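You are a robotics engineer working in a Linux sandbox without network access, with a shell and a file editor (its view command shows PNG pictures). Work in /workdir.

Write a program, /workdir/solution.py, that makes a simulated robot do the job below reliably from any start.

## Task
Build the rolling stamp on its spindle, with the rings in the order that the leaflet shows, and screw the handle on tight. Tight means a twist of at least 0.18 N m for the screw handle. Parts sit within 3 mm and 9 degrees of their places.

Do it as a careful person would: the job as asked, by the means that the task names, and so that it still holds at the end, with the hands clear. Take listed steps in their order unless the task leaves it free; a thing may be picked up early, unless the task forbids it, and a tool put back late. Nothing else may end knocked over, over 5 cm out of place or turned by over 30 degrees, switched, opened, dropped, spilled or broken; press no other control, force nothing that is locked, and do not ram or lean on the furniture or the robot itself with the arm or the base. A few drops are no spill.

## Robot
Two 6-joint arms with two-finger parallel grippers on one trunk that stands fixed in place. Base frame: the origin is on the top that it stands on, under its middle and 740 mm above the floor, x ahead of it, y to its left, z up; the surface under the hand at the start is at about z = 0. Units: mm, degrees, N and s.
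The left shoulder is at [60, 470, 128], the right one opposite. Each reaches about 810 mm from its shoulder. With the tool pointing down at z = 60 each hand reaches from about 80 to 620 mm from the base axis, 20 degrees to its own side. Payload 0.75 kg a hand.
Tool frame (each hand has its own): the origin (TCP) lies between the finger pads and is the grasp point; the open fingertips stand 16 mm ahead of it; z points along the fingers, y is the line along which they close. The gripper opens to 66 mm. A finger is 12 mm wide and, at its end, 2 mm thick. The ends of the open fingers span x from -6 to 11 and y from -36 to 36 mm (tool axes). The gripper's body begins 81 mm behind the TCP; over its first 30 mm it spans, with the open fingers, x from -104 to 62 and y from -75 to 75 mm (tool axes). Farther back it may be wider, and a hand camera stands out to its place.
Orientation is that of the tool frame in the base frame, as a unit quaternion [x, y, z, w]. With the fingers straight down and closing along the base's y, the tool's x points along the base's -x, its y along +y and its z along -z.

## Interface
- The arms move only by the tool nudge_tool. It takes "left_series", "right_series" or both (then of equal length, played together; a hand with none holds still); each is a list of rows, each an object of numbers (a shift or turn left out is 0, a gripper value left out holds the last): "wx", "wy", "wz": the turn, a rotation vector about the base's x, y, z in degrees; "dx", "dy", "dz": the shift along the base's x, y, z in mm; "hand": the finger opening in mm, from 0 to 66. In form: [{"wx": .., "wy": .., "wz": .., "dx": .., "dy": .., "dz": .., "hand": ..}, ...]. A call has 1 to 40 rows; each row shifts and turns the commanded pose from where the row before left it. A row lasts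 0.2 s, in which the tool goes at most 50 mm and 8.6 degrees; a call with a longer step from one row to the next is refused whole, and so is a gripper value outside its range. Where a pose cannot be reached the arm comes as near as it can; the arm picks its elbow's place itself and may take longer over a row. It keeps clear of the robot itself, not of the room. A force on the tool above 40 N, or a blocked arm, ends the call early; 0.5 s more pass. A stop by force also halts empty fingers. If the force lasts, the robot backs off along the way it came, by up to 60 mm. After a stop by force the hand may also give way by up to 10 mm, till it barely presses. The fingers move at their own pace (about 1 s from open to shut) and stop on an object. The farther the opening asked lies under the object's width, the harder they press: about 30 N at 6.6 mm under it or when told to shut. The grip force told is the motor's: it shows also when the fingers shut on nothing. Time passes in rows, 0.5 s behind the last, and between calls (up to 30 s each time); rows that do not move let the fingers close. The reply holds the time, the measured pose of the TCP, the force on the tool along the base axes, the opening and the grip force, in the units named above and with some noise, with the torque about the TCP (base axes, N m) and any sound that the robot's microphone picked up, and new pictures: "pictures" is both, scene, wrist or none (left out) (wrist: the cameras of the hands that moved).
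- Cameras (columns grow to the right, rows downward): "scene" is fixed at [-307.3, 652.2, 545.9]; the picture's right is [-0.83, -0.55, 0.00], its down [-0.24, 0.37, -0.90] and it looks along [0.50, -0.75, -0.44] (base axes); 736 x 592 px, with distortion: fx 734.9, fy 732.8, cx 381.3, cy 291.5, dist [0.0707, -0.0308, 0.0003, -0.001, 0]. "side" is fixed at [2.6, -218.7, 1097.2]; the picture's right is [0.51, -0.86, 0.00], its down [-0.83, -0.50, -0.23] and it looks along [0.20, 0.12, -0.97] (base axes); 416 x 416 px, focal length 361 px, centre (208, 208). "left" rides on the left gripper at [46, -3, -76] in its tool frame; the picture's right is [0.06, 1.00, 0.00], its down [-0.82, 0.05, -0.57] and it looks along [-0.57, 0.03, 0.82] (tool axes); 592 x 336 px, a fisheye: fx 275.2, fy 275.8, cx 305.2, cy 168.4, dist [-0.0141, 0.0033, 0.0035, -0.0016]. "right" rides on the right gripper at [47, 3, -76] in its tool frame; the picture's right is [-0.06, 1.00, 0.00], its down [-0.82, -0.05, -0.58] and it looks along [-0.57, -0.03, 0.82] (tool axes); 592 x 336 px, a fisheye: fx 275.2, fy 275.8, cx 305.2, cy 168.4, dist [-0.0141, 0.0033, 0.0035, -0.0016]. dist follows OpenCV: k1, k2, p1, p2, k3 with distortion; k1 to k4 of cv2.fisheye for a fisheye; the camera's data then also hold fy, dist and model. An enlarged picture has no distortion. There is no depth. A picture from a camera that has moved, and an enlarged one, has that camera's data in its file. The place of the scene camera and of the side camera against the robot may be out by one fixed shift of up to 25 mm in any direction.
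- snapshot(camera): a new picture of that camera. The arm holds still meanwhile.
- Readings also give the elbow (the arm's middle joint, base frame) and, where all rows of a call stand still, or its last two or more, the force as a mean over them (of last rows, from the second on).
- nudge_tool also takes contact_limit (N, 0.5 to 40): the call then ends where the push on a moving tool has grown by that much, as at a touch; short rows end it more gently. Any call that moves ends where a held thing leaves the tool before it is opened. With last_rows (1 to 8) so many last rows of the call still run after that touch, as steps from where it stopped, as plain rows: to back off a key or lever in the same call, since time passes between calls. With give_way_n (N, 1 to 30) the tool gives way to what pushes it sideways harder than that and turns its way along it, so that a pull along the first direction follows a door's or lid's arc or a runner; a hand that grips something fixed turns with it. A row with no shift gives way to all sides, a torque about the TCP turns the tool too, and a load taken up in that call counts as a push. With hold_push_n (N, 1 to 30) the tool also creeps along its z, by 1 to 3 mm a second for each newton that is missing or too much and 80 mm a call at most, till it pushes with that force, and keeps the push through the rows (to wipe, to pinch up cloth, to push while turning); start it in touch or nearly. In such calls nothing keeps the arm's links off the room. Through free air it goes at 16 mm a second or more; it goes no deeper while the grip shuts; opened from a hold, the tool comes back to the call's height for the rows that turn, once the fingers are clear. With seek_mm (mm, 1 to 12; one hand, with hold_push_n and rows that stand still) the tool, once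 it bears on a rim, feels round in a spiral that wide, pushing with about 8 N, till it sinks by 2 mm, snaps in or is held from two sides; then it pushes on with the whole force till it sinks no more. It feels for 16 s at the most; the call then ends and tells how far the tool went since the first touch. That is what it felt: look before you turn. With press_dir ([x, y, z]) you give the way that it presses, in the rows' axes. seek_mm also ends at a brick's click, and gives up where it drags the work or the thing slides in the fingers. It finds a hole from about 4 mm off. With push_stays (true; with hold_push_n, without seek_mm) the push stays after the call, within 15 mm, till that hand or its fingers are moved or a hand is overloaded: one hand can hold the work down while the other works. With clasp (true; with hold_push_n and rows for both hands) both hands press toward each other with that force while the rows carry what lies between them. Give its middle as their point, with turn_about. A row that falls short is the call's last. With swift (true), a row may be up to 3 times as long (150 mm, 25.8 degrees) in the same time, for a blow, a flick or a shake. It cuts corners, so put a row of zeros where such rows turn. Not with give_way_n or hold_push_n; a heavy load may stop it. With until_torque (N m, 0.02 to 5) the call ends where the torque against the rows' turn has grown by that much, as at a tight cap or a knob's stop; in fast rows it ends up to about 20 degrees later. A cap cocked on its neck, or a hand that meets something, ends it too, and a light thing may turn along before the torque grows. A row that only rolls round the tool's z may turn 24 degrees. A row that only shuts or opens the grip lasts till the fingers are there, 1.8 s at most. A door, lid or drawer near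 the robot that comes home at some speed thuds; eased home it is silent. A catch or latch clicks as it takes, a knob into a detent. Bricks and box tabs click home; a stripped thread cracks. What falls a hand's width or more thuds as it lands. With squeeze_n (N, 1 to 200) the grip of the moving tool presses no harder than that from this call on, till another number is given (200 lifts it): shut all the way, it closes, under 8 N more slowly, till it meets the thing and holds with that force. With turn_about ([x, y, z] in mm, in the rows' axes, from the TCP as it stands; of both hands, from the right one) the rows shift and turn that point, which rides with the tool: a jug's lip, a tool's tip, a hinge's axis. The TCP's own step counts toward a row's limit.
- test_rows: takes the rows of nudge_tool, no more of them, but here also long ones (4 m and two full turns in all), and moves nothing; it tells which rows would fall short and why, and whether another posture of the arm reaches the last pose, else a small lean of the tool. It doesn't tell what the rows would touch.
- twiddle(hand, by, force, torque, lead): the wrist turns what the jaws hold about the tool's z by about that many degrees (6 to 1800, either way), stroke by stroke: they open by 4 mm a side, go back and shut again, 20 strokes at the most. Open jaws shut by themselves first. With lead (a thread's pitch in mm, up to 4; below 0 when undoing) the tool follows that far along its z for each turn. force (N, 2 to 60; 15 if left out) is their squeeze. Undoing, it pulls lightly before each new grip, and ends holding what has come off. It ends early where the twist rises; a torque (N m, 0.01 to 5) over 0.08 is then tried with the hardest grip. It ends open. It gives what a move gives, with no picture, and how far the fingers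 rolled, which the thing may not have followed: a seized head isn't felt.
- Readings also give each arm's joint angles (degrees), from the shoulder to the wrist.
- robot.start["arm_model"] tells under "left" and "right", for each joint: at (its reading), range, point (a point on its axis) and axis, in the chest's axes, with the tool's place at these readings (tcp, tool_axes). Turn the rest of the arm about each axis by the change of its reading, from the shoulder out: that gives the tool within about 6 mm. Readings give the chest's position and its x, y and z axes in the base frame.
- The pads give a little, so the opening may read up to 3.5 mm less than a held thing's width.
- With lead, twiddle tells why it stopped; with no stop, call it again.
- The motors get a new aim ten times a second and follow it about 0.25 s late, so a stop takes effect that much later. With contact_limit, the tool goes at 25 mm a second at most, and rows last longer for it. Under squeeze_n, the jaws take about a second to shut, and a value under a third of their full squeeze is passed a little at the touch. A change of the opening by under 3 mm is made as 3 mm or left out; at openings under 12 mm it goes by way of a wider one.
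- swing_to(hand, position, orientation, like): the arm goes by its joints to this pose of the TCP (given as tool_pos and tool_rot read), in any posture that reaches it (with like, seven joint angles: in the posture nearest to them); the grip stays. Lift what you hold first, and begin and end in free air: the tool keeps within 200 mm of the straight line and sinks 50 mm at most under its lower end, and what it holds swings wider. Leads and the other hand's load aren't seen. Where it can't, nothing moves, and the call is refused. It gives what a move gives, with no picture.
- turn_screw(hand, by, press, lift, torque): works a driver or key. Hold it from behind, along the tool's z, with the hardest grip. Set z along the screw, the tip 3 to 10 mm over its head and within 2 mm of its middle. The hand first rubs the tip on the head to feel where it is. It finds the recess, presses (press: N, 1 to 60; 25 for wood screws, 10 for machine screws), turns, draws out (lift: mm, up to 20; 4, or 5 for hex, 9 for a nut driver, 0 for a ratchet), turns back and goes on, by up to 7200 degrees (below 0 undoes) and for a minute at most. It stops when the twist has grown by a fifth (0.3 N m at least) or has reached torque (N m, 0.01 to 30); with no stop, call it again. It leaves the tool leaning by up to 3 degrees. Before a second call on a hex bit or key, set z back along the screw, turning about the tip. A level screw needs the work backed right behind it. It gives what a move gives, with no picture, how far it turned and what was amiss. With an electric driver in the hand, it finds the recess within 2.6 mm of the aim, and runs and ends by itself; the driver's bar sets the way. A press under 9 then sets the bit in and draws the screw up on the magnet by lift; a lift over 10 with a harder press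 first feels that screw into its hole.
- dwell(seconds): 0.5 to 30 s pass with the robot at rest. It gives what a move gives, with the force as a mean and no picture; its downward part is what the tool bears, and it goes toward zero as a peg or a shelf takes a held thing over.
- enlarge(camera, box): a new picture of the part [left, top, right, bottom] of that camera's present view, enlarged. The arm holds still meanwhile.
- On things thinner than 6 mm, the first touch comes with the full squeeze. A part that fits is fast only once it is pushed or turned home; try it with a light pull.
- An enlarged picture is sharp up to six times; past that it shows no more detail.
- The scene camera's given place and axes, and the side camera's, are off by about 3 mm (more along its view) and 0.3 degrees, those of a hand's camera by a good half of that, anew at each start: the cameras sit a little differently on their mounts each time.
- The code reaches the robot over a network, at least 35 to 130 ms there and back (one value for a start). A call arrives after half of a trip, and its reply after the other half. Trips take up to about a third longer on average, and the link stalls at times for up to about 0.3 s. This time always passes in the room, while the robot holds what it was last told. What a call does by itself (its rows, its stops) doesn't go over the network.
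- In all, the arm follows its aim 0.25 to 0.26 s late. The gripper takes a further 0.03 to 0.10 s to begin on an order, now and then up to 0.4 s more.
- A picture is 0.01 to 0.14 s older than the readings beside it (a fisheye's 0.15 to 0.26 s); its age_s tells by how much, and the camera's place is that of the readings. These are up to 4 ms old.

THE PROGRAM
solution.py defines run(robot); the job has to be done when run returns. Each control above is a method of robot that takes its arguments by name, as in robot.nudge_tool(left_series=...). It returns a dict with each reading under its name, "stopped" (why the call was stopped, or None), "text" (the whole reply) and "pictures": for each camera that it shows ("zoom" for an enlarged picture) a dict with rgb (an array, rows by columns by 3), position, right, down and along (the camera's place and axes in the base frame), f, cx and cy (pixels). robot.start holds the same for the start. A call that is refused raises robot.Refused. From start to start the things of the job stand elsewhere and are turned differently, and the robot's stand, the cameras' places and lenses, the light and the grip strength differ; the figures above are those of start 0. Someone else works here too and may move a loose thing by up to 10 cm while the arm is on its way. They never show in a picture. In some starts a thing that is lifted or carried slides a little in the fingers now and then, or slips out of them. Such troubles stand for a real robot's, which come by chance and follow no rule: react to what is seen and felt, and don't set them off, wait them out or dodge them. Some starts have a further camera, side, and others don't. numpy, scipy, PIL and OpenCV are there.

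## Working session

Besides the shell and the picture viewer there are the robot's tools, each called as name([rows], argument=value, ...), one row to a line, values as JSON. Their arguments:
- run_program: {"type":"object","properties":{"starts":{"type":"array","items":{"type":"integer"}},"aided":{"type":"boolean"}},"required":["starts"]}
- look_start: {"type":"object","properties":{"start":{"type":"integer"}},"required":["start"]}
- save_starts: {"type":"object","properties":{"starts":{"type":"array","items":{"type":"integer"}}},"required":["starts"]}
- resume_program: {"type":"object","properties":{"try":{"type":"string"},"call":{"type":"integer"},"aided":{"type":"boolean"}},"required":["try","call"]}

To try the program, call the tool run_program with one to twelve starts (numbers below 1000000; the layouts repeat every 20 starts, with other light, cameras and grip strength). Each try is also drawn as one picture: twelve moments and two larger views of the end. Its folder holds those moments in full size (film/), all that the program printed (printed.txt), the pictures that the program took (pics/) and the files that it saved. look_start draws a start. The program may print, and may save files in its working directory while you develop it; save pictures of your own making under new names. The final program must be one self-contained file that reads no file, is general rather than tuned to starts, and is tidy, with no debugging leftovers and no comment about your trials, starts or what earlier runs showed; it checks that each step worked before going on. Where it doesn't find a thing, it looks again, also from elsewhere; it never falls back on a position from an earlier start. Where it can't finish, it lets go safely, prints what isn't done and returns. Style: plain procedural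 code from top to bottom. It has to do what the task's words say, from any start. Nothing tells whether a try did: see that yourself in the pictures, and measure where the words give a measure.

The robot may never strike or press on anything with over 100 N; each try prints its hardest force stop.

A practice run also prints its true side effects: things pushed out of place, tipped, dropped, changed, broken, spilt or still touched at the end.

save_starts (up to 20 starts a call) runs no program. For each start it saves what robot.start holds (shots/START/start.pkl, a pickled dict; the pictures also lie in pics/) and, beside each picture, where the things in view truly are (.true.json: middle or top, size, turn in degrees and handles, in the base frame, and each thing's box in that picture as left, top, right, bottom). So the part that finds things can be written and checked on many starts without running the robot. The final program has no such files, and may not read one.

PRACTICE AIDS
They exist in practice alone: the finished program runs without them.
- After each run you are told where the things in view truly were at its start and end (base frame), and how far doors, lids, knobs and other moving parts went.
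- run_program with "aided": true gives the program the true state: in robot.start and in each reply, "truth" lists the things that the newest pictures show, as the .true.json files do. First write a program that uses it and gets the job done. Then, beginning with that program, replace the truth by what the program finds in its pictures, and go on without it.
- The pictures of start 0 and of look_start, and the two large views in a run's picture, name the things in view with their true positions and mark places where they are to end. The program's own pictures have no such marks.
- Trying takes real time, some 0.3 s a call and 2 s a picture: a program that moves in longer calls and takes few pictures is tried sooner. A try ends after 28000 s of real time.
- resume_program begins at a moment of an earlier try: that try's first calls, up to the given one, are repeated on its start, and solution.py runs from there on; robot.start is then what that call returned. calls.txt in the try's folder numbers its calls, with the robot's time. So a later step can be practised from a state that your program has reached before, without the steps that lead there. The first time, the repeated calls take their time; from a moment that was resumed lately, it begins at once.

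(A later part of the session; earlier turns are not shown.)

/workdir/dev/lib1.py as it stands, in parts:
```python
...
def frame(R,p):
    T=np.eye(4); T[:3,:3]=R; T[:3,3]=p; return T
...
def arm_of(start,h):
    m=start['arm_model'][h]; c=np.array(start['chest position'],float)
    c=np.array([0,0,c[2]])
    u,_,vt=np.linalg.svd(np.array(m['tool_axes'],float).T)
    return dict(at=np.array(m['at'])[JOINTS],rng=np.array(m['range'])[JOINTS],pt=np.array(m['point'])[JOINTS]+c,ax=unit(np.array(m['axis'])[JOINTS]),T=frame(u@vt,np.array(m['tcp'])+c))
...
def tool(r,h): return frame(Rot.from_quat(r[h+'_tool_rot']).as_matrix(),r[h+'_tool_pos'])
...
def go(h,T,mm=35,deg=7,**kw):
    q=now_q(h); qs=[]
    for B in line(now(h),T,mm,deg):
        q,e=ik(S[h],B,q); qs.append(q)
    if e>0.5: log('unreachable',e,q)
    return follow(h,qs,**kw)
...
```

View /workdir/v/a.jpg

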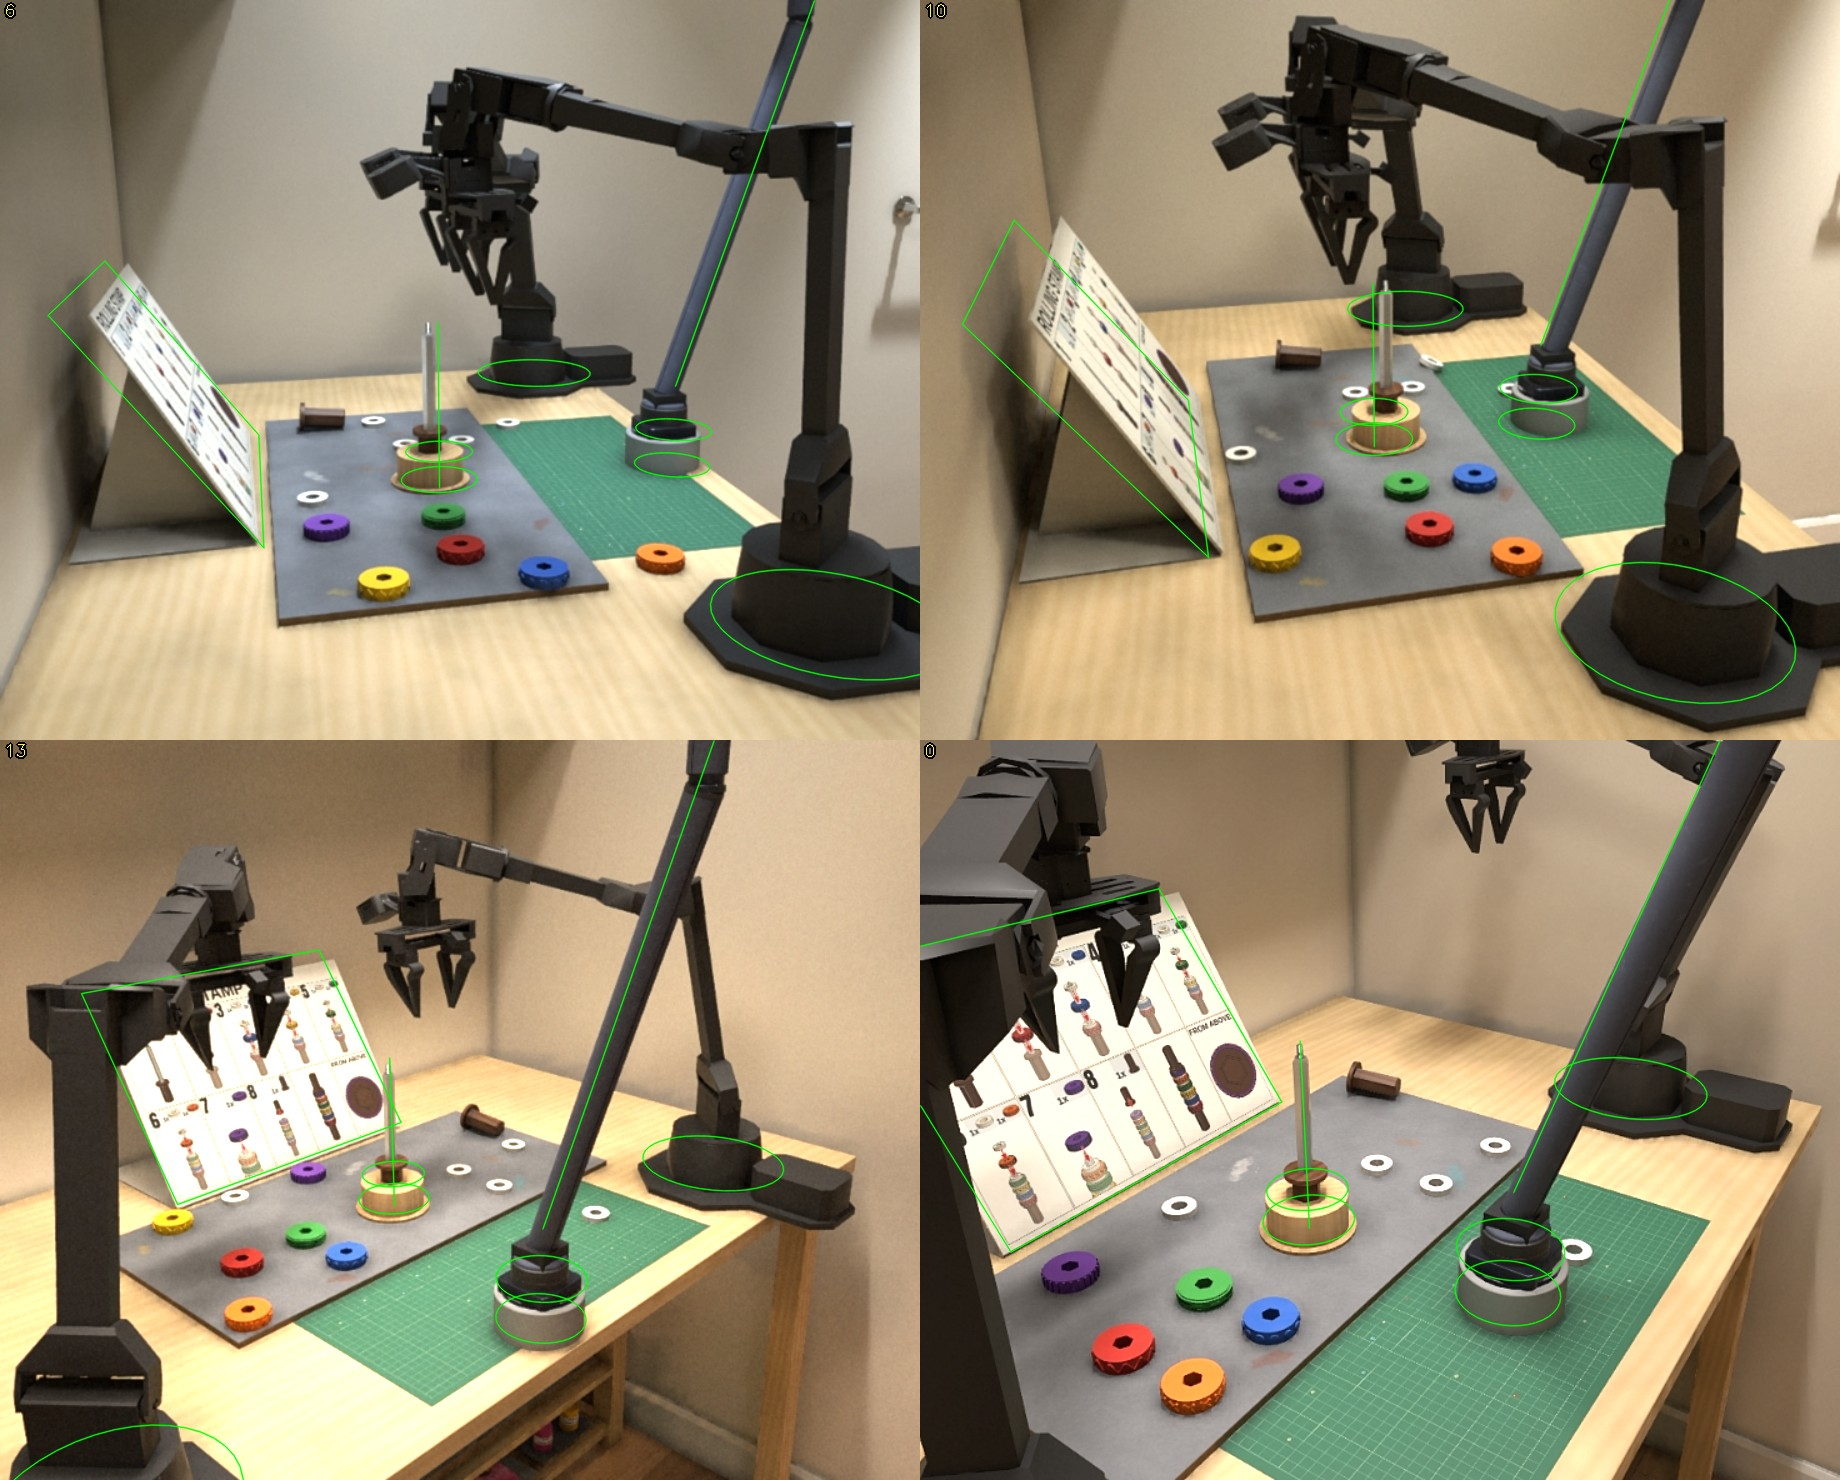

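```bash
cd /workdir; mkdir -p src; cat > src/00_head.py <<'EOF'
"""Build the rolling stamp: rings and spacers in the leaflet's order, then the screw handle.

Both hand cameras survey the table, which also calibrates the arms. Every part is
measured again before it is gripped, in the hand, and after it has been let go.
Lengths are in mm and angles in degrees; poses are 4 x 4 matrices in the base frame.
"""
import itertools

import cv2
import numpy as np
from scipy.ndimage import map_coordinates
from scipy.optimize import least_squares
from scipy.spatial.transform import Rotation

HANDS = ("left", "right")
UP = np.array([0.0, 0.0, 1.0])

# The parts.
HUES = {"red": 0, "orange": 25, "yellow": 48, "green": 125, "blue": 222, "purple": 272}
RING = {"radius": 24.0, "height": 14.0, "bore": 7.6}
SPACER = {"radius": 17.0, "height": 8.0, "bore": 9.0}
HANDLE = {"radius": 22.0, "height": 66.0, "flange": 6.0, "flats": 13.0}

# The work board, and the heights on the spindle that stands in it.
BOARD_TOP = 9.0
BOARD_FROM_SPINDLE = np.array([[-120.0, -330.0], [200.0, 330.0]])
STAND_RADIUS, STAND_TOP, FOOT_RADIUS = 43.0, 49.0, 50.0
SEAT_TOP, SHAFT_TOP, STUD_TOP = 79.0, 203.0, 215.0

# The arms: half the dead band of each joint, and the usual in-hand tilt of the tool.
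PLAY = np.array([0.25, 0.65, 0.5, 0.3, 0.35, 0.2])
TILT = 30.0


class Failed(Exception):
    """A step that could not be done."""


EOF
cat > src/10_geom.py <<'EOF'
# ---------------------------------------------------------------- geometry

def norm(v):
    return np.linalg.norm(v, axis=-1)


def unit(v):
    v = np.asarray(v, float)
    return v / np.maximum(norm(v), 1e-12)[..., None]


def wrap(angle, period=360.0):
    return (angle + period / 2) % period - period / 2


def heading(angle):
    """Level unit vector(s) at this angle from the x axis."""
    a = np.radians(angle)
    return np.stack([np.cos(a), np.sin(a), np.zeros_like(a)], -1)


def bearing(v):
    return np.degrees(np.arctan2(v[..., 1], v[..., 0]))


def between(a, b):
    return np.degrees(np.arccos(np.clip(unit(a) @ unit(b), -1, 1)))


def turn(vector):
    return Rotation.from_rotvec(np.array(vector, float), degrees=True).as_matrix()


def turn_of(R):
    return Rotation.from_matrix(R).as_rotvec(degrees=True)


def pose(R=np.eye(3), p=(0, 0, 0)):
    T = np.zeros(np.shape(R)[:-2] + (4, 4))
    T[..., :3, :3], T[..., :3, 3], T[..., 3, 3] = R, p, 1
    return T


def inverse(T):
    return pose(T[:3, :3].T, -T[:3, :3].T @ T[:3, 3])


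def carry(T, points):
    return np.asarray(points, float) @ T[:3, :3].T + T[:3, 3]


def shifted(T, by):
    return pose(T[:3, :3], T[:3, 3] + by)


def spun(angle):
    return pose(turn([0, 0, angle]))


def tipped_onto(a, b):
    """The smallest rotation that takes direction a to direction b."""
    return turn(unit(np.cross(a, b)) * between(a, b))


def tool_axes(yaw, tilt):
    """Fingers down, leaning out along yaw by tilt, with the camera behind them."""
    return turn([0, 0, yaw]) @ turn([0, -tilt, 0]) @ np.diag([-1.0, 1.0, -1.0])


def straight(A, B, step=30.0, angle=6.0):
    """Poses on the straight way from A to B, without A."""
    d, w = B[:3, 3] - A[:3, 3], turn_of(B[:3, :3] @ A[:3, :3].T)
    n = int(max(1, np.ceil(norm(d) / step), np.ceil(norm(w) / angle)))
    return [pose(turn(w * k / n) @ A[:3, :3], A[:3, 3] + d * k / n) for k in range(1, n + 1)]


# ---------------------------------------------------------------- arm kinematics

def make_arm(start, hand):
    """Link sizes from the arm model. Joints are counted alike on both arms."""
    model, used = start["arm_model"][hand], [0, 1, 3, 4, 5, 6]
    point = np.array(model["point"])[used]
    mirror = np.sign(model["axis"][0][2])
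    upper = point[2] - point[1]
    out = upper @ heading(mirror * model["at"][0])
    return {
        "hand": hand,
        "signs": np.array([mirror, 1, 1, mirror, 1, mirror]),
        "shoulder": point[1] + UP * start["chest position"][2],
        "lengths": (norm(upper), norm(point[4] - point[2]), norm(model["tcp"] - point[4])),
        "bend": np.degrees(np.arctan2(out, upper[2])) - model["at"][1],
        "offset": np.zeros(6),   # true joint angles less their readings
        "mount": np.eye(4),      # true pose of the camera in its nominal frame
        "slack": np.zeros(6),    # where in its dead band each joint's aim lies, -1 to 1
        "load": None,            # spheres round what the hand carries, in the tool frame
    }


def links(arm, q):
    """Elbow, wrist and tool pose at the joint angles q (one set or many)."""
    q = np.asarray(q, float)
    upper, fore, hand = arm["lengths"]
    lean = np.radians(q[..., 1] + arm["bend"])[..., None]
    elbow = arm["shoulder"] + upper * (np.sin(lean) * heading(q[..., 0]) + np.cos(lean) * UP)
    F = Rotation.from_euler("ZY", np.stack([q[..., 0], q[..., 1] + q[..., 2]], -1), degrees=True).as_matrix()
    R = F @ Rotation.from_euler("ZYZ", q[..., 3:], degrees=True).as_matrix()
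    wrist = elbow + fore * F[..., 2]
    return elbow, wrist, pose(R, wrist + hand * R[..., 2])


def forward(arm, q):
    return links(arm, q)[2]


def joints_for(arm, T):
    """Joint angles for the tool pose(s) T, elbow up; a pose out of reach gives a straight arm."""
    upper, fore, hand = arm["lengths"]
    v = T[..., :3, 3] - hand * T[..., :3, 2] - arm["shoulder"]
    d = norm(v)
    at_shoulder = np.degrees(np.arccos(np.clip((upper ** 2 + d ** 2 - fore ** 2) / (2 * upper * d), -1, 1)))
    at_elbow = np.degrees(np.arccos(np.clip((d ** 2 - upper ** 2 - fore ** 2) / (2 * upper * fore), -1, 1)))
    swing = bearing(v)
    lean = np.degrees(np.arccos(v[..., 2] / d)) - at_shoulder
    F = Rotation.from_euler("ZY", np.stack([swing, lean + at_elbow], -1), degrees=True).as_matrix()
    W = np.swapaxes(F, -1, -2) @ T[..., :3, :3]
    wrist = np.degrees([np.arctan2(W[..., 1, 2], W[..., 0, 2]), np.arccos(np.clip(W[..., 2, 2], -1, 1)),
                        np.arctan2(W[..., 2, 1], -W[..., 2, 0])])
    return np.stack([swing, lean - arm["bend"], at_elbow + arm["bend"], *wrist], -1)


def joint_room(arm, q):
    """Degrees left to the nearest joint limit or awkward posture.

    The upper arm may not lean back far over the table's ends, where a wall can stand.
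    """
    q = np.asarray(q, float)
    back = 300 * np.sin(np.radians(-q[..., 1])) * np.abs(np.sin(np.radians(q[..., 0])))
    return np.min([140 - np.abs(q[..., 0]), q[..., 1] + 45, 66 - q[..., 1], q[..., 2] - 24, 165 - q[..., 2],
                   125 - np.abs(q[..., 3]), q[..., 4] - 14, 123 - q[..., 4], 171 - np.abs(q[..., 5]),
                   (62 - back) / 2], axis=0)


EOF
cat > src/20_motion.py <<'EOF'
# ---------------------------------------------------------------- clearance

def hand_spheres(arm, opening):
    """Spheres (x, y, z, radius) in the tool frame round the fingers, the gripper and its load."""
    finger = [(2.5, 1.5, 9, 6), (2, 5, -4, 8), (0, 11, -20, 13), (0, 18, -42, 19), (0, 20, -65, 20)]
    spheres = [(x, side * (opening / 2 + y), z, r) for side in (-1, 1) for x, y, z, r in finger]
    spheres += [(0, y, -103, 26) for y in (-54, -27, 0, 27, 54)]
    spheres += [(48, 0, -82, 16), (-87, 0, -116, 31), (-45, 0, -130, 20), (0, 0, -150, 35), (0, 0, -200, 38)]
    return np.array(spheres + list(arm["load"] or []), float)


def posts(world, ignore=()):
    """Everything that stands on the table, as upright cylinders (x, y, radius, top)."""
    found = [(0, 0, 52, 52), (0, 0, 40, 115)]
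    found += [(60, y, r, top) for y in (-470, 470) for r, top in ((104, 22), (78, 85), (55, 150))]
    if "spindle" in world:
        x, y = world["spindle"]
        found += [(x, y, FOOT_RADIUS, 14), (x, y, STAND_RADIUS, STAND_TOP)]
        if "spindle" not in ignore:
            found += [(x, y, 26, world["top"]), (x, y, 9, STUD_TOP)]
    for part in world["loose"]:
        if not any(part is other for other in ignore):
            found += [(x, y, r, z + rise) for x, y, z, r, rise in bulk(part)]
    return np.array(found, float)


def bulk(part):
    """Upright cylinders (x, y, z, radius, half height) round a loose part."""
    T, shape = part["pose"], part["shape"]
    if shape is HANDLE:
        return [(*carry(T, [0, 0, z]), r, r) for z, r in ((-30, 22), (-8, 16), (8, 16), (22, 16))]
    lean = np.hypot(T[0, 2], T[1, 2])
    return [(*T[:3, 3], shape["radius"] + 1.5, shape["height"] / 2 + shape["radius"] * lean)]


def on_board(world, points):
    """How far inside the board's rim these points lie (below 0: outside)."""
    local = (np.asarray(points)[..., :2] - world["spindle"]) @ turn([0, 0, world["yaw"]])[:2, :2]
    return np.minimum(local - BOARD_FROM_SPINDLE[0], BOARD_FROM_SPINDLE[1] - local).min(-1)


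def clearance(world, arm, q, opening=66.0, ignore=()):
    """The smallest gap between the arm and the room, for each set of joint angles."""
    elbow, wrist, T = links(arm, np.atleast_2d(q))
    spheres = hand_spheres(arm, opening)
    P = np.einsum("nij,sj->nsi", T[:, :3, :3], spheres[:, :3]) + T[:, None, :3, 3]
    P = np.concatenate([P, elbow[:, None] + (wrist - elbow)[:, None] * np.linspace(0, 0.85, 7)[:, None]], 1)
    radius = np.r_[spheres[:, 3], [32] * 7]
    things = posts(world, ignore)
    out = norm(P[:, :, None, :2] - things[:, :2]) - things[:, 2]
    over = P[:, :, None, 2] - things[:, 3]
    gap = np.where((out > 0) & (over > 0), np.hypot(out, over), np.maximum(out, over)).min(-1)
    pole = unit([-210, 0, 650])
    from_foot = P - [0, 0, 110]
    gap = np.minimum(gap, norm(from_foot - np.maximum(from_foot @ pole, 0)[..., None] * pole) - 24)
    floor = P[..., 2].copy()
    if "spindle" in world:
        floor -= BOARD_TOP * (on_board(world, P) > -radius)
        ahead = (P[..., :2] - world["spindle"]) @ heading(world["yaw"])[:2] - BOARD_FROM_SPINDLE[1, 0]
        gap = np.minimum(gap, (12 - ahead + 0.5 * P[..., 2]) * 0.89)
    if "floor" in ignore:
        floor[:, np.flatnonzero(spheres[:, 2] > -30)] = 1e3
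    return (np.minimum(gap, floor) - radius).min(-1)


# ---------------------------------------------------------------- moving

def call(bot, control, **arguments):
    bot["reply"] = getattr(bot["robot"], control)(**arguments)
    return bot["reply"]


def reading(bot, arm, name):
    return bot["reply"][f"{arm['hand']}_{name}"]


def joints_now(bot, arm):
    """The true joint angles, as far as the calibration knows them."""
    T = pose(Rotation.from_quat(reading(bot, arm, "tool_rot")).as_matrix(), reading(bot, arm, "tool_pos"))
    return joints_for(arm, T) + arm["offset"]


def tool_now(bot, arm):
    return forward(arm, joints_now(bot, arm))


def send(bot, arm, aims, rest=0, **options):
    """Shift the arm's aim along these tool poses, from the first one. Returns why it stopped."""
    rows, A = [], aims[0]
    for aim in aims[1:]:
        for B in straight(A, aim, 48, 8.3):
            step = np.r_[B[:3, 3] - A[:3, 3], turn_of(B[:3, :3] @ A[:3, :3].T)]
            rows.append(dict(zip(("dx", "dy", "dz", "wx", "wy", "wz"), step.tolist())))
            A = B
    rows += [{"dx": 0.0}] * rest
    for first in range(0, len(rows), 40):
        stopped = call(bot, "nudge_tool", **{arm["hand"] + "_series": rows[first:first + 40]}, **options)["stopped"]
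        if stopped:
            note("STOP", stopped)  #DBG
            arm["slack"] = np.zeros(6)
            return stopped
    return None


def follow(bot, arm, path, rest=1, **options):
    """Go through these joint angles, aiming ahead of each joint by its dead band."""
    q = joints_now(bot, arm)
    aims = [q + PLAY * arm["slack"]]
    for goal in path:
        arm["slack"] = np.clip(arm["slack"] + 2.5 * (goal - q) / PLAY, -1, 1)
        aims.append(goal + PLAY * arm["slack"])
        q = goal
    return send(bot, arm, forward(arm, np.array(aims) - arm["offset"]), rest, **options)


def slide(bot, arm, T, step=20.0, **options):
    """Move the tool straight to T."""
    return follow(bot, arm, joints_for(arm, np.array(straight(tool_now(bot, arm), T, step, 5))), **options)


def settle(bot, arm, T, level=0.8, height=1.2, tries=10):
    """Work the tool onto T against the joints' friction. Returns whether it got there."""
    goal = joints_for(arm, T)
    for attempt in range(tries + 1):
        q = joints_now(bot, arm)
        now = forward(arm, q)
        miss = now[:3, 3] - T[:3, 3]
        if norm(miss[:2]) < level and abs(miss[2]) < height and norm(turn_of(now[:3, :3] @ T[:3, :3].T)) < 1:
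            note("   settled", attempt, miss)  #DBG
            return True
        if attempt == tries:
            note("   unsettled", miss)  #DBG
            return False
        error = goal - q
        take_up = np.minimum(np.abs(np.sign(error) - arm["slack"]), 0.7) * PLAY
        step = 0.6 * error + np.sign(error) * np.minimum(take_up, 4 * np.maximum(np.abs(error) - 0.05, 0))
        if send(bot, arm, forward(arm, np.array([q, q + step]) - arm["offset"])):
            return False
        moved = joints_now(bot, arm) - q
        arm["slack"] = np.where(np.abs(moved) > 0.12, np.sign(moved),
                                np.clip(arm["slack"] + (step - moved) / PLAY, -1, 1))


def fingers(bot, arm, opening, **options):
    """Open or shut the fingers. Returns the opening that they came to."""
    call(bot, "nudge_tool", **{arm["hand"] + "_series": [{"hand": float(opening)}]}, **options)
    return reading(bot, arm, "opening")


def swept(arm, corners, step, angle):
    """Joint angles along straight lines through the corners, eased at both ends."""
    fine = np.concatenate([np.linspace(a, b, 30, endpoint=False) for a, b in zip(corners, corners[1:])] + [corners[-1:]])
    T = forward(arm, fine)
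    turns = norm(turn_of(T[1:, :3, :3] @ np.swapaxes(T[:-1, :3, :3], 1, 2)))
    cost = np.r_[0, np.cumsum(np.max([norm(np.diff(T[:, :3, 3], axis=0)) / step, turns / angle,
                                      np.abs(np.diff(fine, axis=0)).max(1) / (2 * angle)], axis=0) + 1e-9)]
    count = int(np.ceil(cost[-1])) + 2
    pace = np.cumsum(np.minimum(np.minimum(np.arange(count) + 1, count - np.arange(count)), 2.5))
    return np.stack([np.interp(pace / pace[-1] * cost[-1], cost, joint) for joint in fine.T], -1)


def route(world, arm, start, goal, opening):
    """The shortest of a few ways from start to goal that keeps clear of the room."""
    def raised(q):
        """Postures above q, also drawn in toward the shoulder or pushed out from it."""
        T = forward(arm, q)
        moves = [UP * up + heading(q[0]) * out for up in (50, 110, 180, 250) for out in (0, -70, 60, -150, 130)]
        poses = np.array([shifted(T, move) for move in moves if T[2, 3] + move[2] < 380])
        return [p for p in (joints_for(arm, poses) if len(poses) else []) if joint_room(arm, p) > 0]

    def is_clear(a, b):
        key = (a.tobytes(), b.tobytes())
        if key not in checked:
            path = np.linspace(a, b, int(np.abs(b - a).max() / 1.5) + 3)
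            places = forward(arm, path)[:, :3, 3]
            needed = np.min([np.full(len(path), 28.0)] + [gap - 2 + 0.12 * norm(places - p) for p, gap in ends], axis=0)
            checked[key] = (np.all(clearance(world, arm, path, opening) > needed)
                            and joint_room(arm, path).min() > min(joint_room(arm, [start, goal]).min(), 0) - 3)
        return checked[key]

    checked = {}
    ends = [(forward(arm, q)[:3, 3], clearance(world, arm, q, opening)[0]) for q in (start, goal)]
    first, last = raised(start), raised(goal)
    ways = [[]] + [[q] for q in first + last] + [[a, b] for a in first for b in last]
    ways = [np.array([start, *way, goal]) for way in ways]
    for way in sorted(ways, key=lambda w: norm(np.diff(w, axis=0) * [1, 1, 1, 0.4, 0.4, 0.2]).sum() + 8 * len(w)):
        if all(is_clear(a, b) for a, b in zip(way, way[1:])):
            return way
    raise Failed("no clear way for the %s arm" % arm["hand"])


def travel(bot, world, arm, T):
    """Take the tool to T through free air. Returns why it stopped, if it did."""
    way = route(world, arm, joints_now(bot, arm), joints_for(arm, T), reading(bot, arm, "opening"))
    return follow(bot, arm, swept(arm, way, 30 if arm["load"] else 40, 7.5), rest=2)


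def over_table(arm, swing, reach, height, yaw, tilt):
    """A tool pose given from the shoulder; swing and yaw count toward the table's middle."""
    side = arm["signs"][0]
    place = arm["shoulder"] * [1, 1, 0] + heading(side * swing) * reach + UP * height
    return pose(tool_axes(side * (swing + yaw), tilt), place)


def park(bot, world, arm):
    travel(bot, world, arm, over_table(arm, 12, 300, 300, 0, 0))


EOF
cat > src/dbg.py <<'EOF'
import pickle, time, traceback, os
np.set_printoptions(precision=2, suppress=True, linewidth=220)
REC = []
CLOCK = [0]
def note(*a):
    with open('log.txt', 'a') as f: print('%4d %6.1f' % (len(REC), CLOCK[0]), *a, file=f)
class Proxy:
    def __init__(self, robot):
        self.robot = robot; self.start = robot.start; self.Refused = robot.Refused; self.truth = None
    def __getattr__(self, name):
        def f(**kw):
            r = getattr(self.robot, name)(**kw)
            CLOCK[0] = r.get('clock', CLOCK[0])
            rr = {k: v for k, v in r.items() if k != 'pictures'}
            rr['pictures'] = {c: {k: v for k, v in p.items() if k != 'rgb'} for c, p in (r.get('pictures') or {}).items()}
            REC.append((name, kw, rr))
            if r.get('truth'): self.truth = r['truth']
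            extra = [l for l in r['text'].split('\n') if 'sound' in l or 'heard' in l]
            if extra: note('SOUND', extra)
            return r
        return f
KEEP = {}
def keep(key, value): KEEP.setdefault(key, []).append((len(REC), value))
_run = run
def run(robot):
    p = Proxy(robot)
    try: _run(p)
    except Exception: note(traceback.format_exc()); raise
    finally:
        st = {k: v for k, v in robot.start.items() if k != 'pictures'}
        pickle.dump(dict(start=st, rec=REC, keep=KEEP), open('rec.pkl', 'wb'))
EOF
cat > dev/chk1.py <<'EOF'
import pickle,glob
exec(''.join(open(f).read() for f in sorted(glob.glob('/workdir/src/[0-2]*.py'))))
np.set_printoptions(precision=1, suppress=True, linewidth=220)
st=pickle.load(open('/workdir/shots/0/start.pkl','rb'))
bot=dict(reply=st); world=dict(loose=[])
VIEWS=[(12,300,300,0,0),(20,360,290,45,-12),(45,290,270,-40,-15),(65,300,300,35,-10),(95,300,270,-10,-12),(85,370,280,-55,5),(62,420,300,0,0),(50,400,270,65,15),(35,420,270,-55,-5),(55,440,270,-5,28)]
for h in HANDS:
    a=make_arm(st,h); print({k:a[k] for k in ('shoulder','lengths','bend')},joints_now(bot,a),st[h+'_joint angles'])
    for v in VIEWS:
        T=over_table(a,*v); q=joints_for(a,T); print(v,T[:3,3],q,'err %.2f'%np.abs(forward(a,q)-T).max(),'room %.0f'%joint_room(a,q),clearance(world,a,q))
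EOF
python3 dev/chk1.py
```

```text
{'shoulder': array([ 60. , 470. , 127.9]), 'lengths': (np.float64(305.8702666164202), np.float64(299.98658303330836), np.float64(199.710014771418)), 'bend': np.float64(11.222372397213226)} [-49.1  -0.5  79.3   0.  101.7 -49.1] [49.1, -0.5, 0.0, 79.3, 0.0, 101.7, 49.0]
(12, 300, 300, 0, 0) [353.4 407.6 300. ] [-12.   -9.8  87.1  -0.  102.7   0. ] err 0.00 room 20 [251.7]
(20, 360, 290, 45, -12) [398.3 346.9 290. ] [-24.3   7.5  69.4   8.4 112.   43.2] err 0.00 room 11 [239.]
(45, 290, 270, -40, -15) [265.1 264.9 270. ] [-39.2  -5.1  89.1  -8.8 108.2 -36.1] err 0.00 room 15 [232.2]
(65, 300, 300, 35, -10) [186.8 198.1 300. ] [-68.5  -4.4  81.9   5.6 111.   33.1] err 0.00 room 12 [211.2]
(95, 300, 270, -10, -12) [ 33.9 171.1 270. ] [-93.8  -3.1  86.5  -1.9 108.5  -9.2] err 0.00 room 15 [80.]
(85, 370, 280, -55, 5) [ 92.2 101.4 280. ] [-87.3   1.   79.    4.2  97.3 -56.6] err 0.00 room 26 [95.8]
(62, 420, 300, 0, 0) [257.2  99.2 300. ] [-62.   15.3  55.6   0.  109.1  -0. ] err 0.00 room 14 [232.5]
(50, 400, 270, 65, 15) [317.1 163.6 270. ] [-42.9   4.7  77.5 -14.3  93.   70.7] err 0.00 room 30 [241.6]
(35, 420, 270, -55, -5) [404.  229.1 270. ] [-33.1  15.6  61.3  -4.2 106.1 -54.2] err 0.00 room 17 [232.2]
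(55, 440, 270, -5, 28) [312.4 109.6 270. ] [-56.4  -2.4  89.3   3.3  65.3  -7. ] err 0.00 room 26 [248.1]
{'shoulder': array([  60. , -470. ,  127.9]), 'lengths': (np.float64(305.90889166547606), np.float64(300.03729768147156), np.float64(199.70493233768664)), 'bend': np.float64(11.22730928183583)} [  0.  -19.3  90.7   0.  109.    0. ] [0.0, -19.3, 0.0, 90.7, 0.0, 108.9, -0.1]
(12, 300, 300, 0, 0) [ 353.4 -407.6  300. ] [ 12.   -9.9  87.2  -0.  102.7  -0. ] err 0.00 room 20 [251.7]
(20, 360, 290, 45, -12) [ 398.3 -346.9  290. ] [ 24.3   7.5  69.5  -8.4 112.  -43.2] err 0.00 room 11 [239.1]
(45, 290, 270, -40, -15) [ 265.1 -264.9  270. ] [ 39.2  -5.1  89.2   8.8 108.2  36.1] err 0.00 room 15 [232.2]
(65, 300, 300, 35, -10) [ 186.8 -198.1  300. ] [ 68.5  -4.5  81.9  -5.6 111.  -33.1] err 0.00 room 12 [211.2]
(95, 300, 270, -10, -12) [  33.9 -171.1  270. ] [ 93.8  -3.2  86.5   1.9 108.5   9.2] err 0.00 room 15 [80.]
(85, 370, 280, -55, 5) [  92.2 -101.4  280. ] [87.3  1.  79.  -4.2 97.3 56.6] err 0.00 room 26 [95.8]
(62, 420, 300, 0, 0) [257.2 -99.2 300. ] [ 62.   15.3  55.7   0.  109.1  -0. ] err 0.00 room 14 [232.5]
(50, 400, 270, 65, 15) [ 317.1 -163.6  270. ] [ 42.9   4.7  77.5  14.3  93.  -70.7] err 0.00 room 30 [241.6]
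(35, 420, 270, -55, -5) [ 404.  -229.1  270. ] [ 33.1  15.6  61.3   4.2 106.1  54.1] err 0.00 room 17 [232.3]
(55, 440, 270, -5, 28) [ 312.4 -109.6  270. ] [56.4 -2.4 89.3 -3.3 65.3  7. ] err 0.00 room 26 [248.2]
```

```bash
cd /workdir; ls; ls src dev; cat src/00_head.py src/10_geom.py
```

```text
dev
layouts.txt
pics
runs
shots
solution.py
src
start0
v
dev:
an1.py
an2.pkl
an2.py
an3.py
an4.py
an5.py
chk1.py
e1.py
e2.py
e3.py
lib0.py
lib1.py
sheet.py

src:
00_head.py
10_geom.py
20_motion.py
dbg.py
"""Build the rolling stamp: rings and spacers in the leaflet's order, then the screw handle.

Both hand cameras survey the table, which also calibrates the arms. Every part is
measured again before it is gripped, in the hand, and after it has been let go.
Lengths are in mm and angles in degrees; poses are 4 x 4 matrices in the base frame.
"""
import itertools

import cv2
import numpy as np
from scipy.ndimage import map_coordinates
from scipy.optimize import least_squares
from scipy.spatial.transform import Rotation

HANDS = ("left", "right")
UP = np.array([0.0, 0.0, 1.0])

# The parts.
HUES = {"red": 0, "orange": 25, "yellow": 48, "green": 125, "blue": 222, "purple": 272}
RING = {"radius": 24.0, "height": 14.0, "bore": 7.6}
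SPACER = {"radius": 17.0, "height": 8.0, "bore": 9.0}
HANDLE = {"radius": 22.0, "height": 66.0, "flange": 6.0, "flats": 13.0}

# The work board, and the heights on the spindle that stands in it.
BOARD_TOP = 9.0
BOARD_FROM_SPINDLE = np.array([[-120.0, -330.0], [200.0, 330.0]])
STAND_RADIUS, STAND_TOP, FOOT_RADIUS = 43.0, 49.0, 50.0
SEAT_TOP, SHAFT_TOP, STUD_TOP = 79.0, 203.0, 215.0

# The arms: half the dead band of each joint, and the usual in-hand tilt of the tool.
PLAY = np.array([0.25, 0.65, 0.5, 0.3, 0.35, 0.2])
TILT = 30.0


class Failed(Exception):
    """A step that could not be done."""


# ---------------------------------------------------------------- geometry

def norm(v):
    return np.linalg.norm(v, axis=-1)


def unit(v):
    v = np.asarray(v, float)
    return v / np.maximum(norm(v), 1e-12)[..., None]


def wrap(angle, period=360.0):
    return (angle + period / 2) % period - period / 2


def heading(angle):
    """Level unit vector(s) at this angle from the x axis."""
    a = np.radians(angle)
    return np.stack([np.cos(a), np.sin(a), np.zeros_like(a)], -1)


def bearing(v):
    return np.degrees(np.arctan2(v[..., 1], v[..., 0]))


def between(a, b):
    return np.degrees(np.arccos(np.clip(unit(a) @ unit(b), -1, 1)))


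def turn(vector):
    return Rotation.from_rotvec(np.array(vector, float), degrees=True).as_matrix()


def turn_of(R):
    return Rotation.from_matrix(R).as_rotvec(degrees=True)


def pose(R=np.eye(3), p=(0, 0, 0)):
    T = np.zeros(np.shape(R)[:-2] + (4, 4))
    T[..., :3, :3], T[..., :3, 3], T[..., 3, 3] = R, p, 1
    return T


def inverse(T):
    return pose(T[:3, :3].T, -T[:3, :3].T @ T[:3, 3])


def carry(T, points):
    return np.asarray(points, float) @ T[:3, :3].T + T[:3, 3]


def shifted(T, by):
    return pose(T[:3, :3], T[:3, 3] + by)


def spun(angle):
    return pose(turn([0, 0, angle]))


def tipped_onto(a, b):
    """The smallest rotation that takes direction a to direction b."""
    return turn(unit(np.cross(a, b)) * between(a, b))


def tool_axes(yaw, tilt):
    """Fingers down, leaning out along yaw by tilt, with the camera behind them."""
    return turn([0, 0, yaw]) @ turn([0, -tilt, 0]) @ np.diag([-1.0, 1.0, -1.0])


def straight(A, B, step=30.0, angle=6.0):
    """Poses on the straight way from A to B, without A."""
    d, w = B[:3, 3] - A[:3, 3], turn_of(B[:3, :3] @ A[:3, :3].T)
    n = int(max(1, np.ceil(norm(d) / step), np.ceil(norm(w) / angle)))
    return [pose(turn(w * k / n) @ A[:3, :3], A[:3, 3] + d * k / n) for k in range(1, n + 1)]


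# ---------------------------------------------------------------- arm kinematics

def make_arm(start, hand):
    """Link sizes from the arm model. Joints are counted alike on both arms."""
    model, used = start["arm_model"][hand], [0, 1, 3, 4, 5, 6]
    point = np.array(model["point"])[used]
    mirror = np.sign(model["axis"][0][2])
    upper = point[2] - point[1]
    out = upper @ heading(mirror * model["at"][0])
    return {
        "hand": hand,
        "signs": np.array([mirror, 1, 1, mirror, 1, mirror]),
        "shoulder": point[1] + UP * start["chest position"][2],
        "lengths": (norm(upper), norm(point[4] - point[2]), norm(model["tcp"] - point[4])),
        "bend": np.degrees(np.arctan2(out, upper[2])) - model["at"][1],
        "offset": np.zeros(6),   # true joint angles less their readings
        "mount": np.eye(4),      # true pose of the camera in its nominal frame
        "slack": np.zeros(6),    # where in its dead band each joint's aim lies, -1 to 1
        "load": None,            # spheres round what the hand carries, in the tool frame
    }


def links(arm, q):
    """Elbow, wrist and tool pose at the joint angles q (one set or many)."""
    q = np.asarray(q, float)
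    upper, fore, hand = arm["lengths"]
    lean = np.radians(q[..., 1] + arm["bend"])[..., None]
    elbow = arm["shoulder"] + upper * (np.sin(lean) * heading(q[..., 0]) + np.cos(lean) * UP)
    F = Rotation.from_euler("ZY", np.stack([q[..., 0], q[..., 1] + q[..., 2]], -1), degrees=True).as_matrix()
    R = F @ Rotation.from_euler("ZYZ", q[..., 3:], degrees=True).as_matrix()
    wrist = elbow + fore * F[..., 2]
    return elbow, wrist, pose(R, wrist + hand * R[..., 2])


def forward(arm, q):
    return links(arm, q)[2]


def joints_for(arm, T):
    """Joint angles for the tool pose(s) T, elbow up; a pose out of reach gives a straight arm."""
    upper, fore, hand = arm["lengths"]
    v = T[..., :3, 3] - hand * T[..., :3, 2] - arm["shoulder"]
    d = norm(v)
    at_shoulder = np.degrees(np.arccos(np.clip((upper ** 2 + d ** 2 - fore ** 2) / (2 * upper * d), -1, 1)))
    at_elbow = np.degrees(np.arccos(np.clip((d ** 2 - upper ** 2 - fore ** 2) / (2 * upper * fore), -1, 1)))
    swing = bearing(v)
    lean = np.degrees(np.arccos(v[..., 2] / d)) - at_shoulder
    F = Rotation.from_euler("ZY", np.stack([swing, lean + at_elbow], -1), degrees=True).as_matrix()
    W = np.swapaxes(F, -1, -2) @ T[..., :3, :3]
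    wrist = np.degrees([np.arctan2(W[..., 1, 2], W[..., 0, 2]), np.arccos(np.clip(W[..., 2, 2], -1, 1)),
                        np.arctan2(W[..., 2, 1], -W[..., 2, 0])])
    return np.stack([swing, lean - arm["bend"], at_elbow + arm["bend"], *wrist], -1)


def joint_room(arm, q):
    """Degrees left to the nearest joint limit or awkward posture.

    The upper arm may not lean back far over the table's ends, where a wall can stand.
    """
    q = np.asarray(q, float)
    back = 300 * np.sin(np.radians(-q[..., 1])) * np.abs(np.sin(np.radians(q[..., 0])))
    return np.min([140 - np.abs(q[..., 0]), q[..., 1] + 45, 66 - q[..., 1], q[..., 2] - 24, 165 - q[..., 2],
                   125 - np.abs(q[..., 3]), q[..., 4] - 14, 123 - q[..., 4], 171 - np.abs(q[..., 5]),
                   (62 - back) / 2], axis=0)
```

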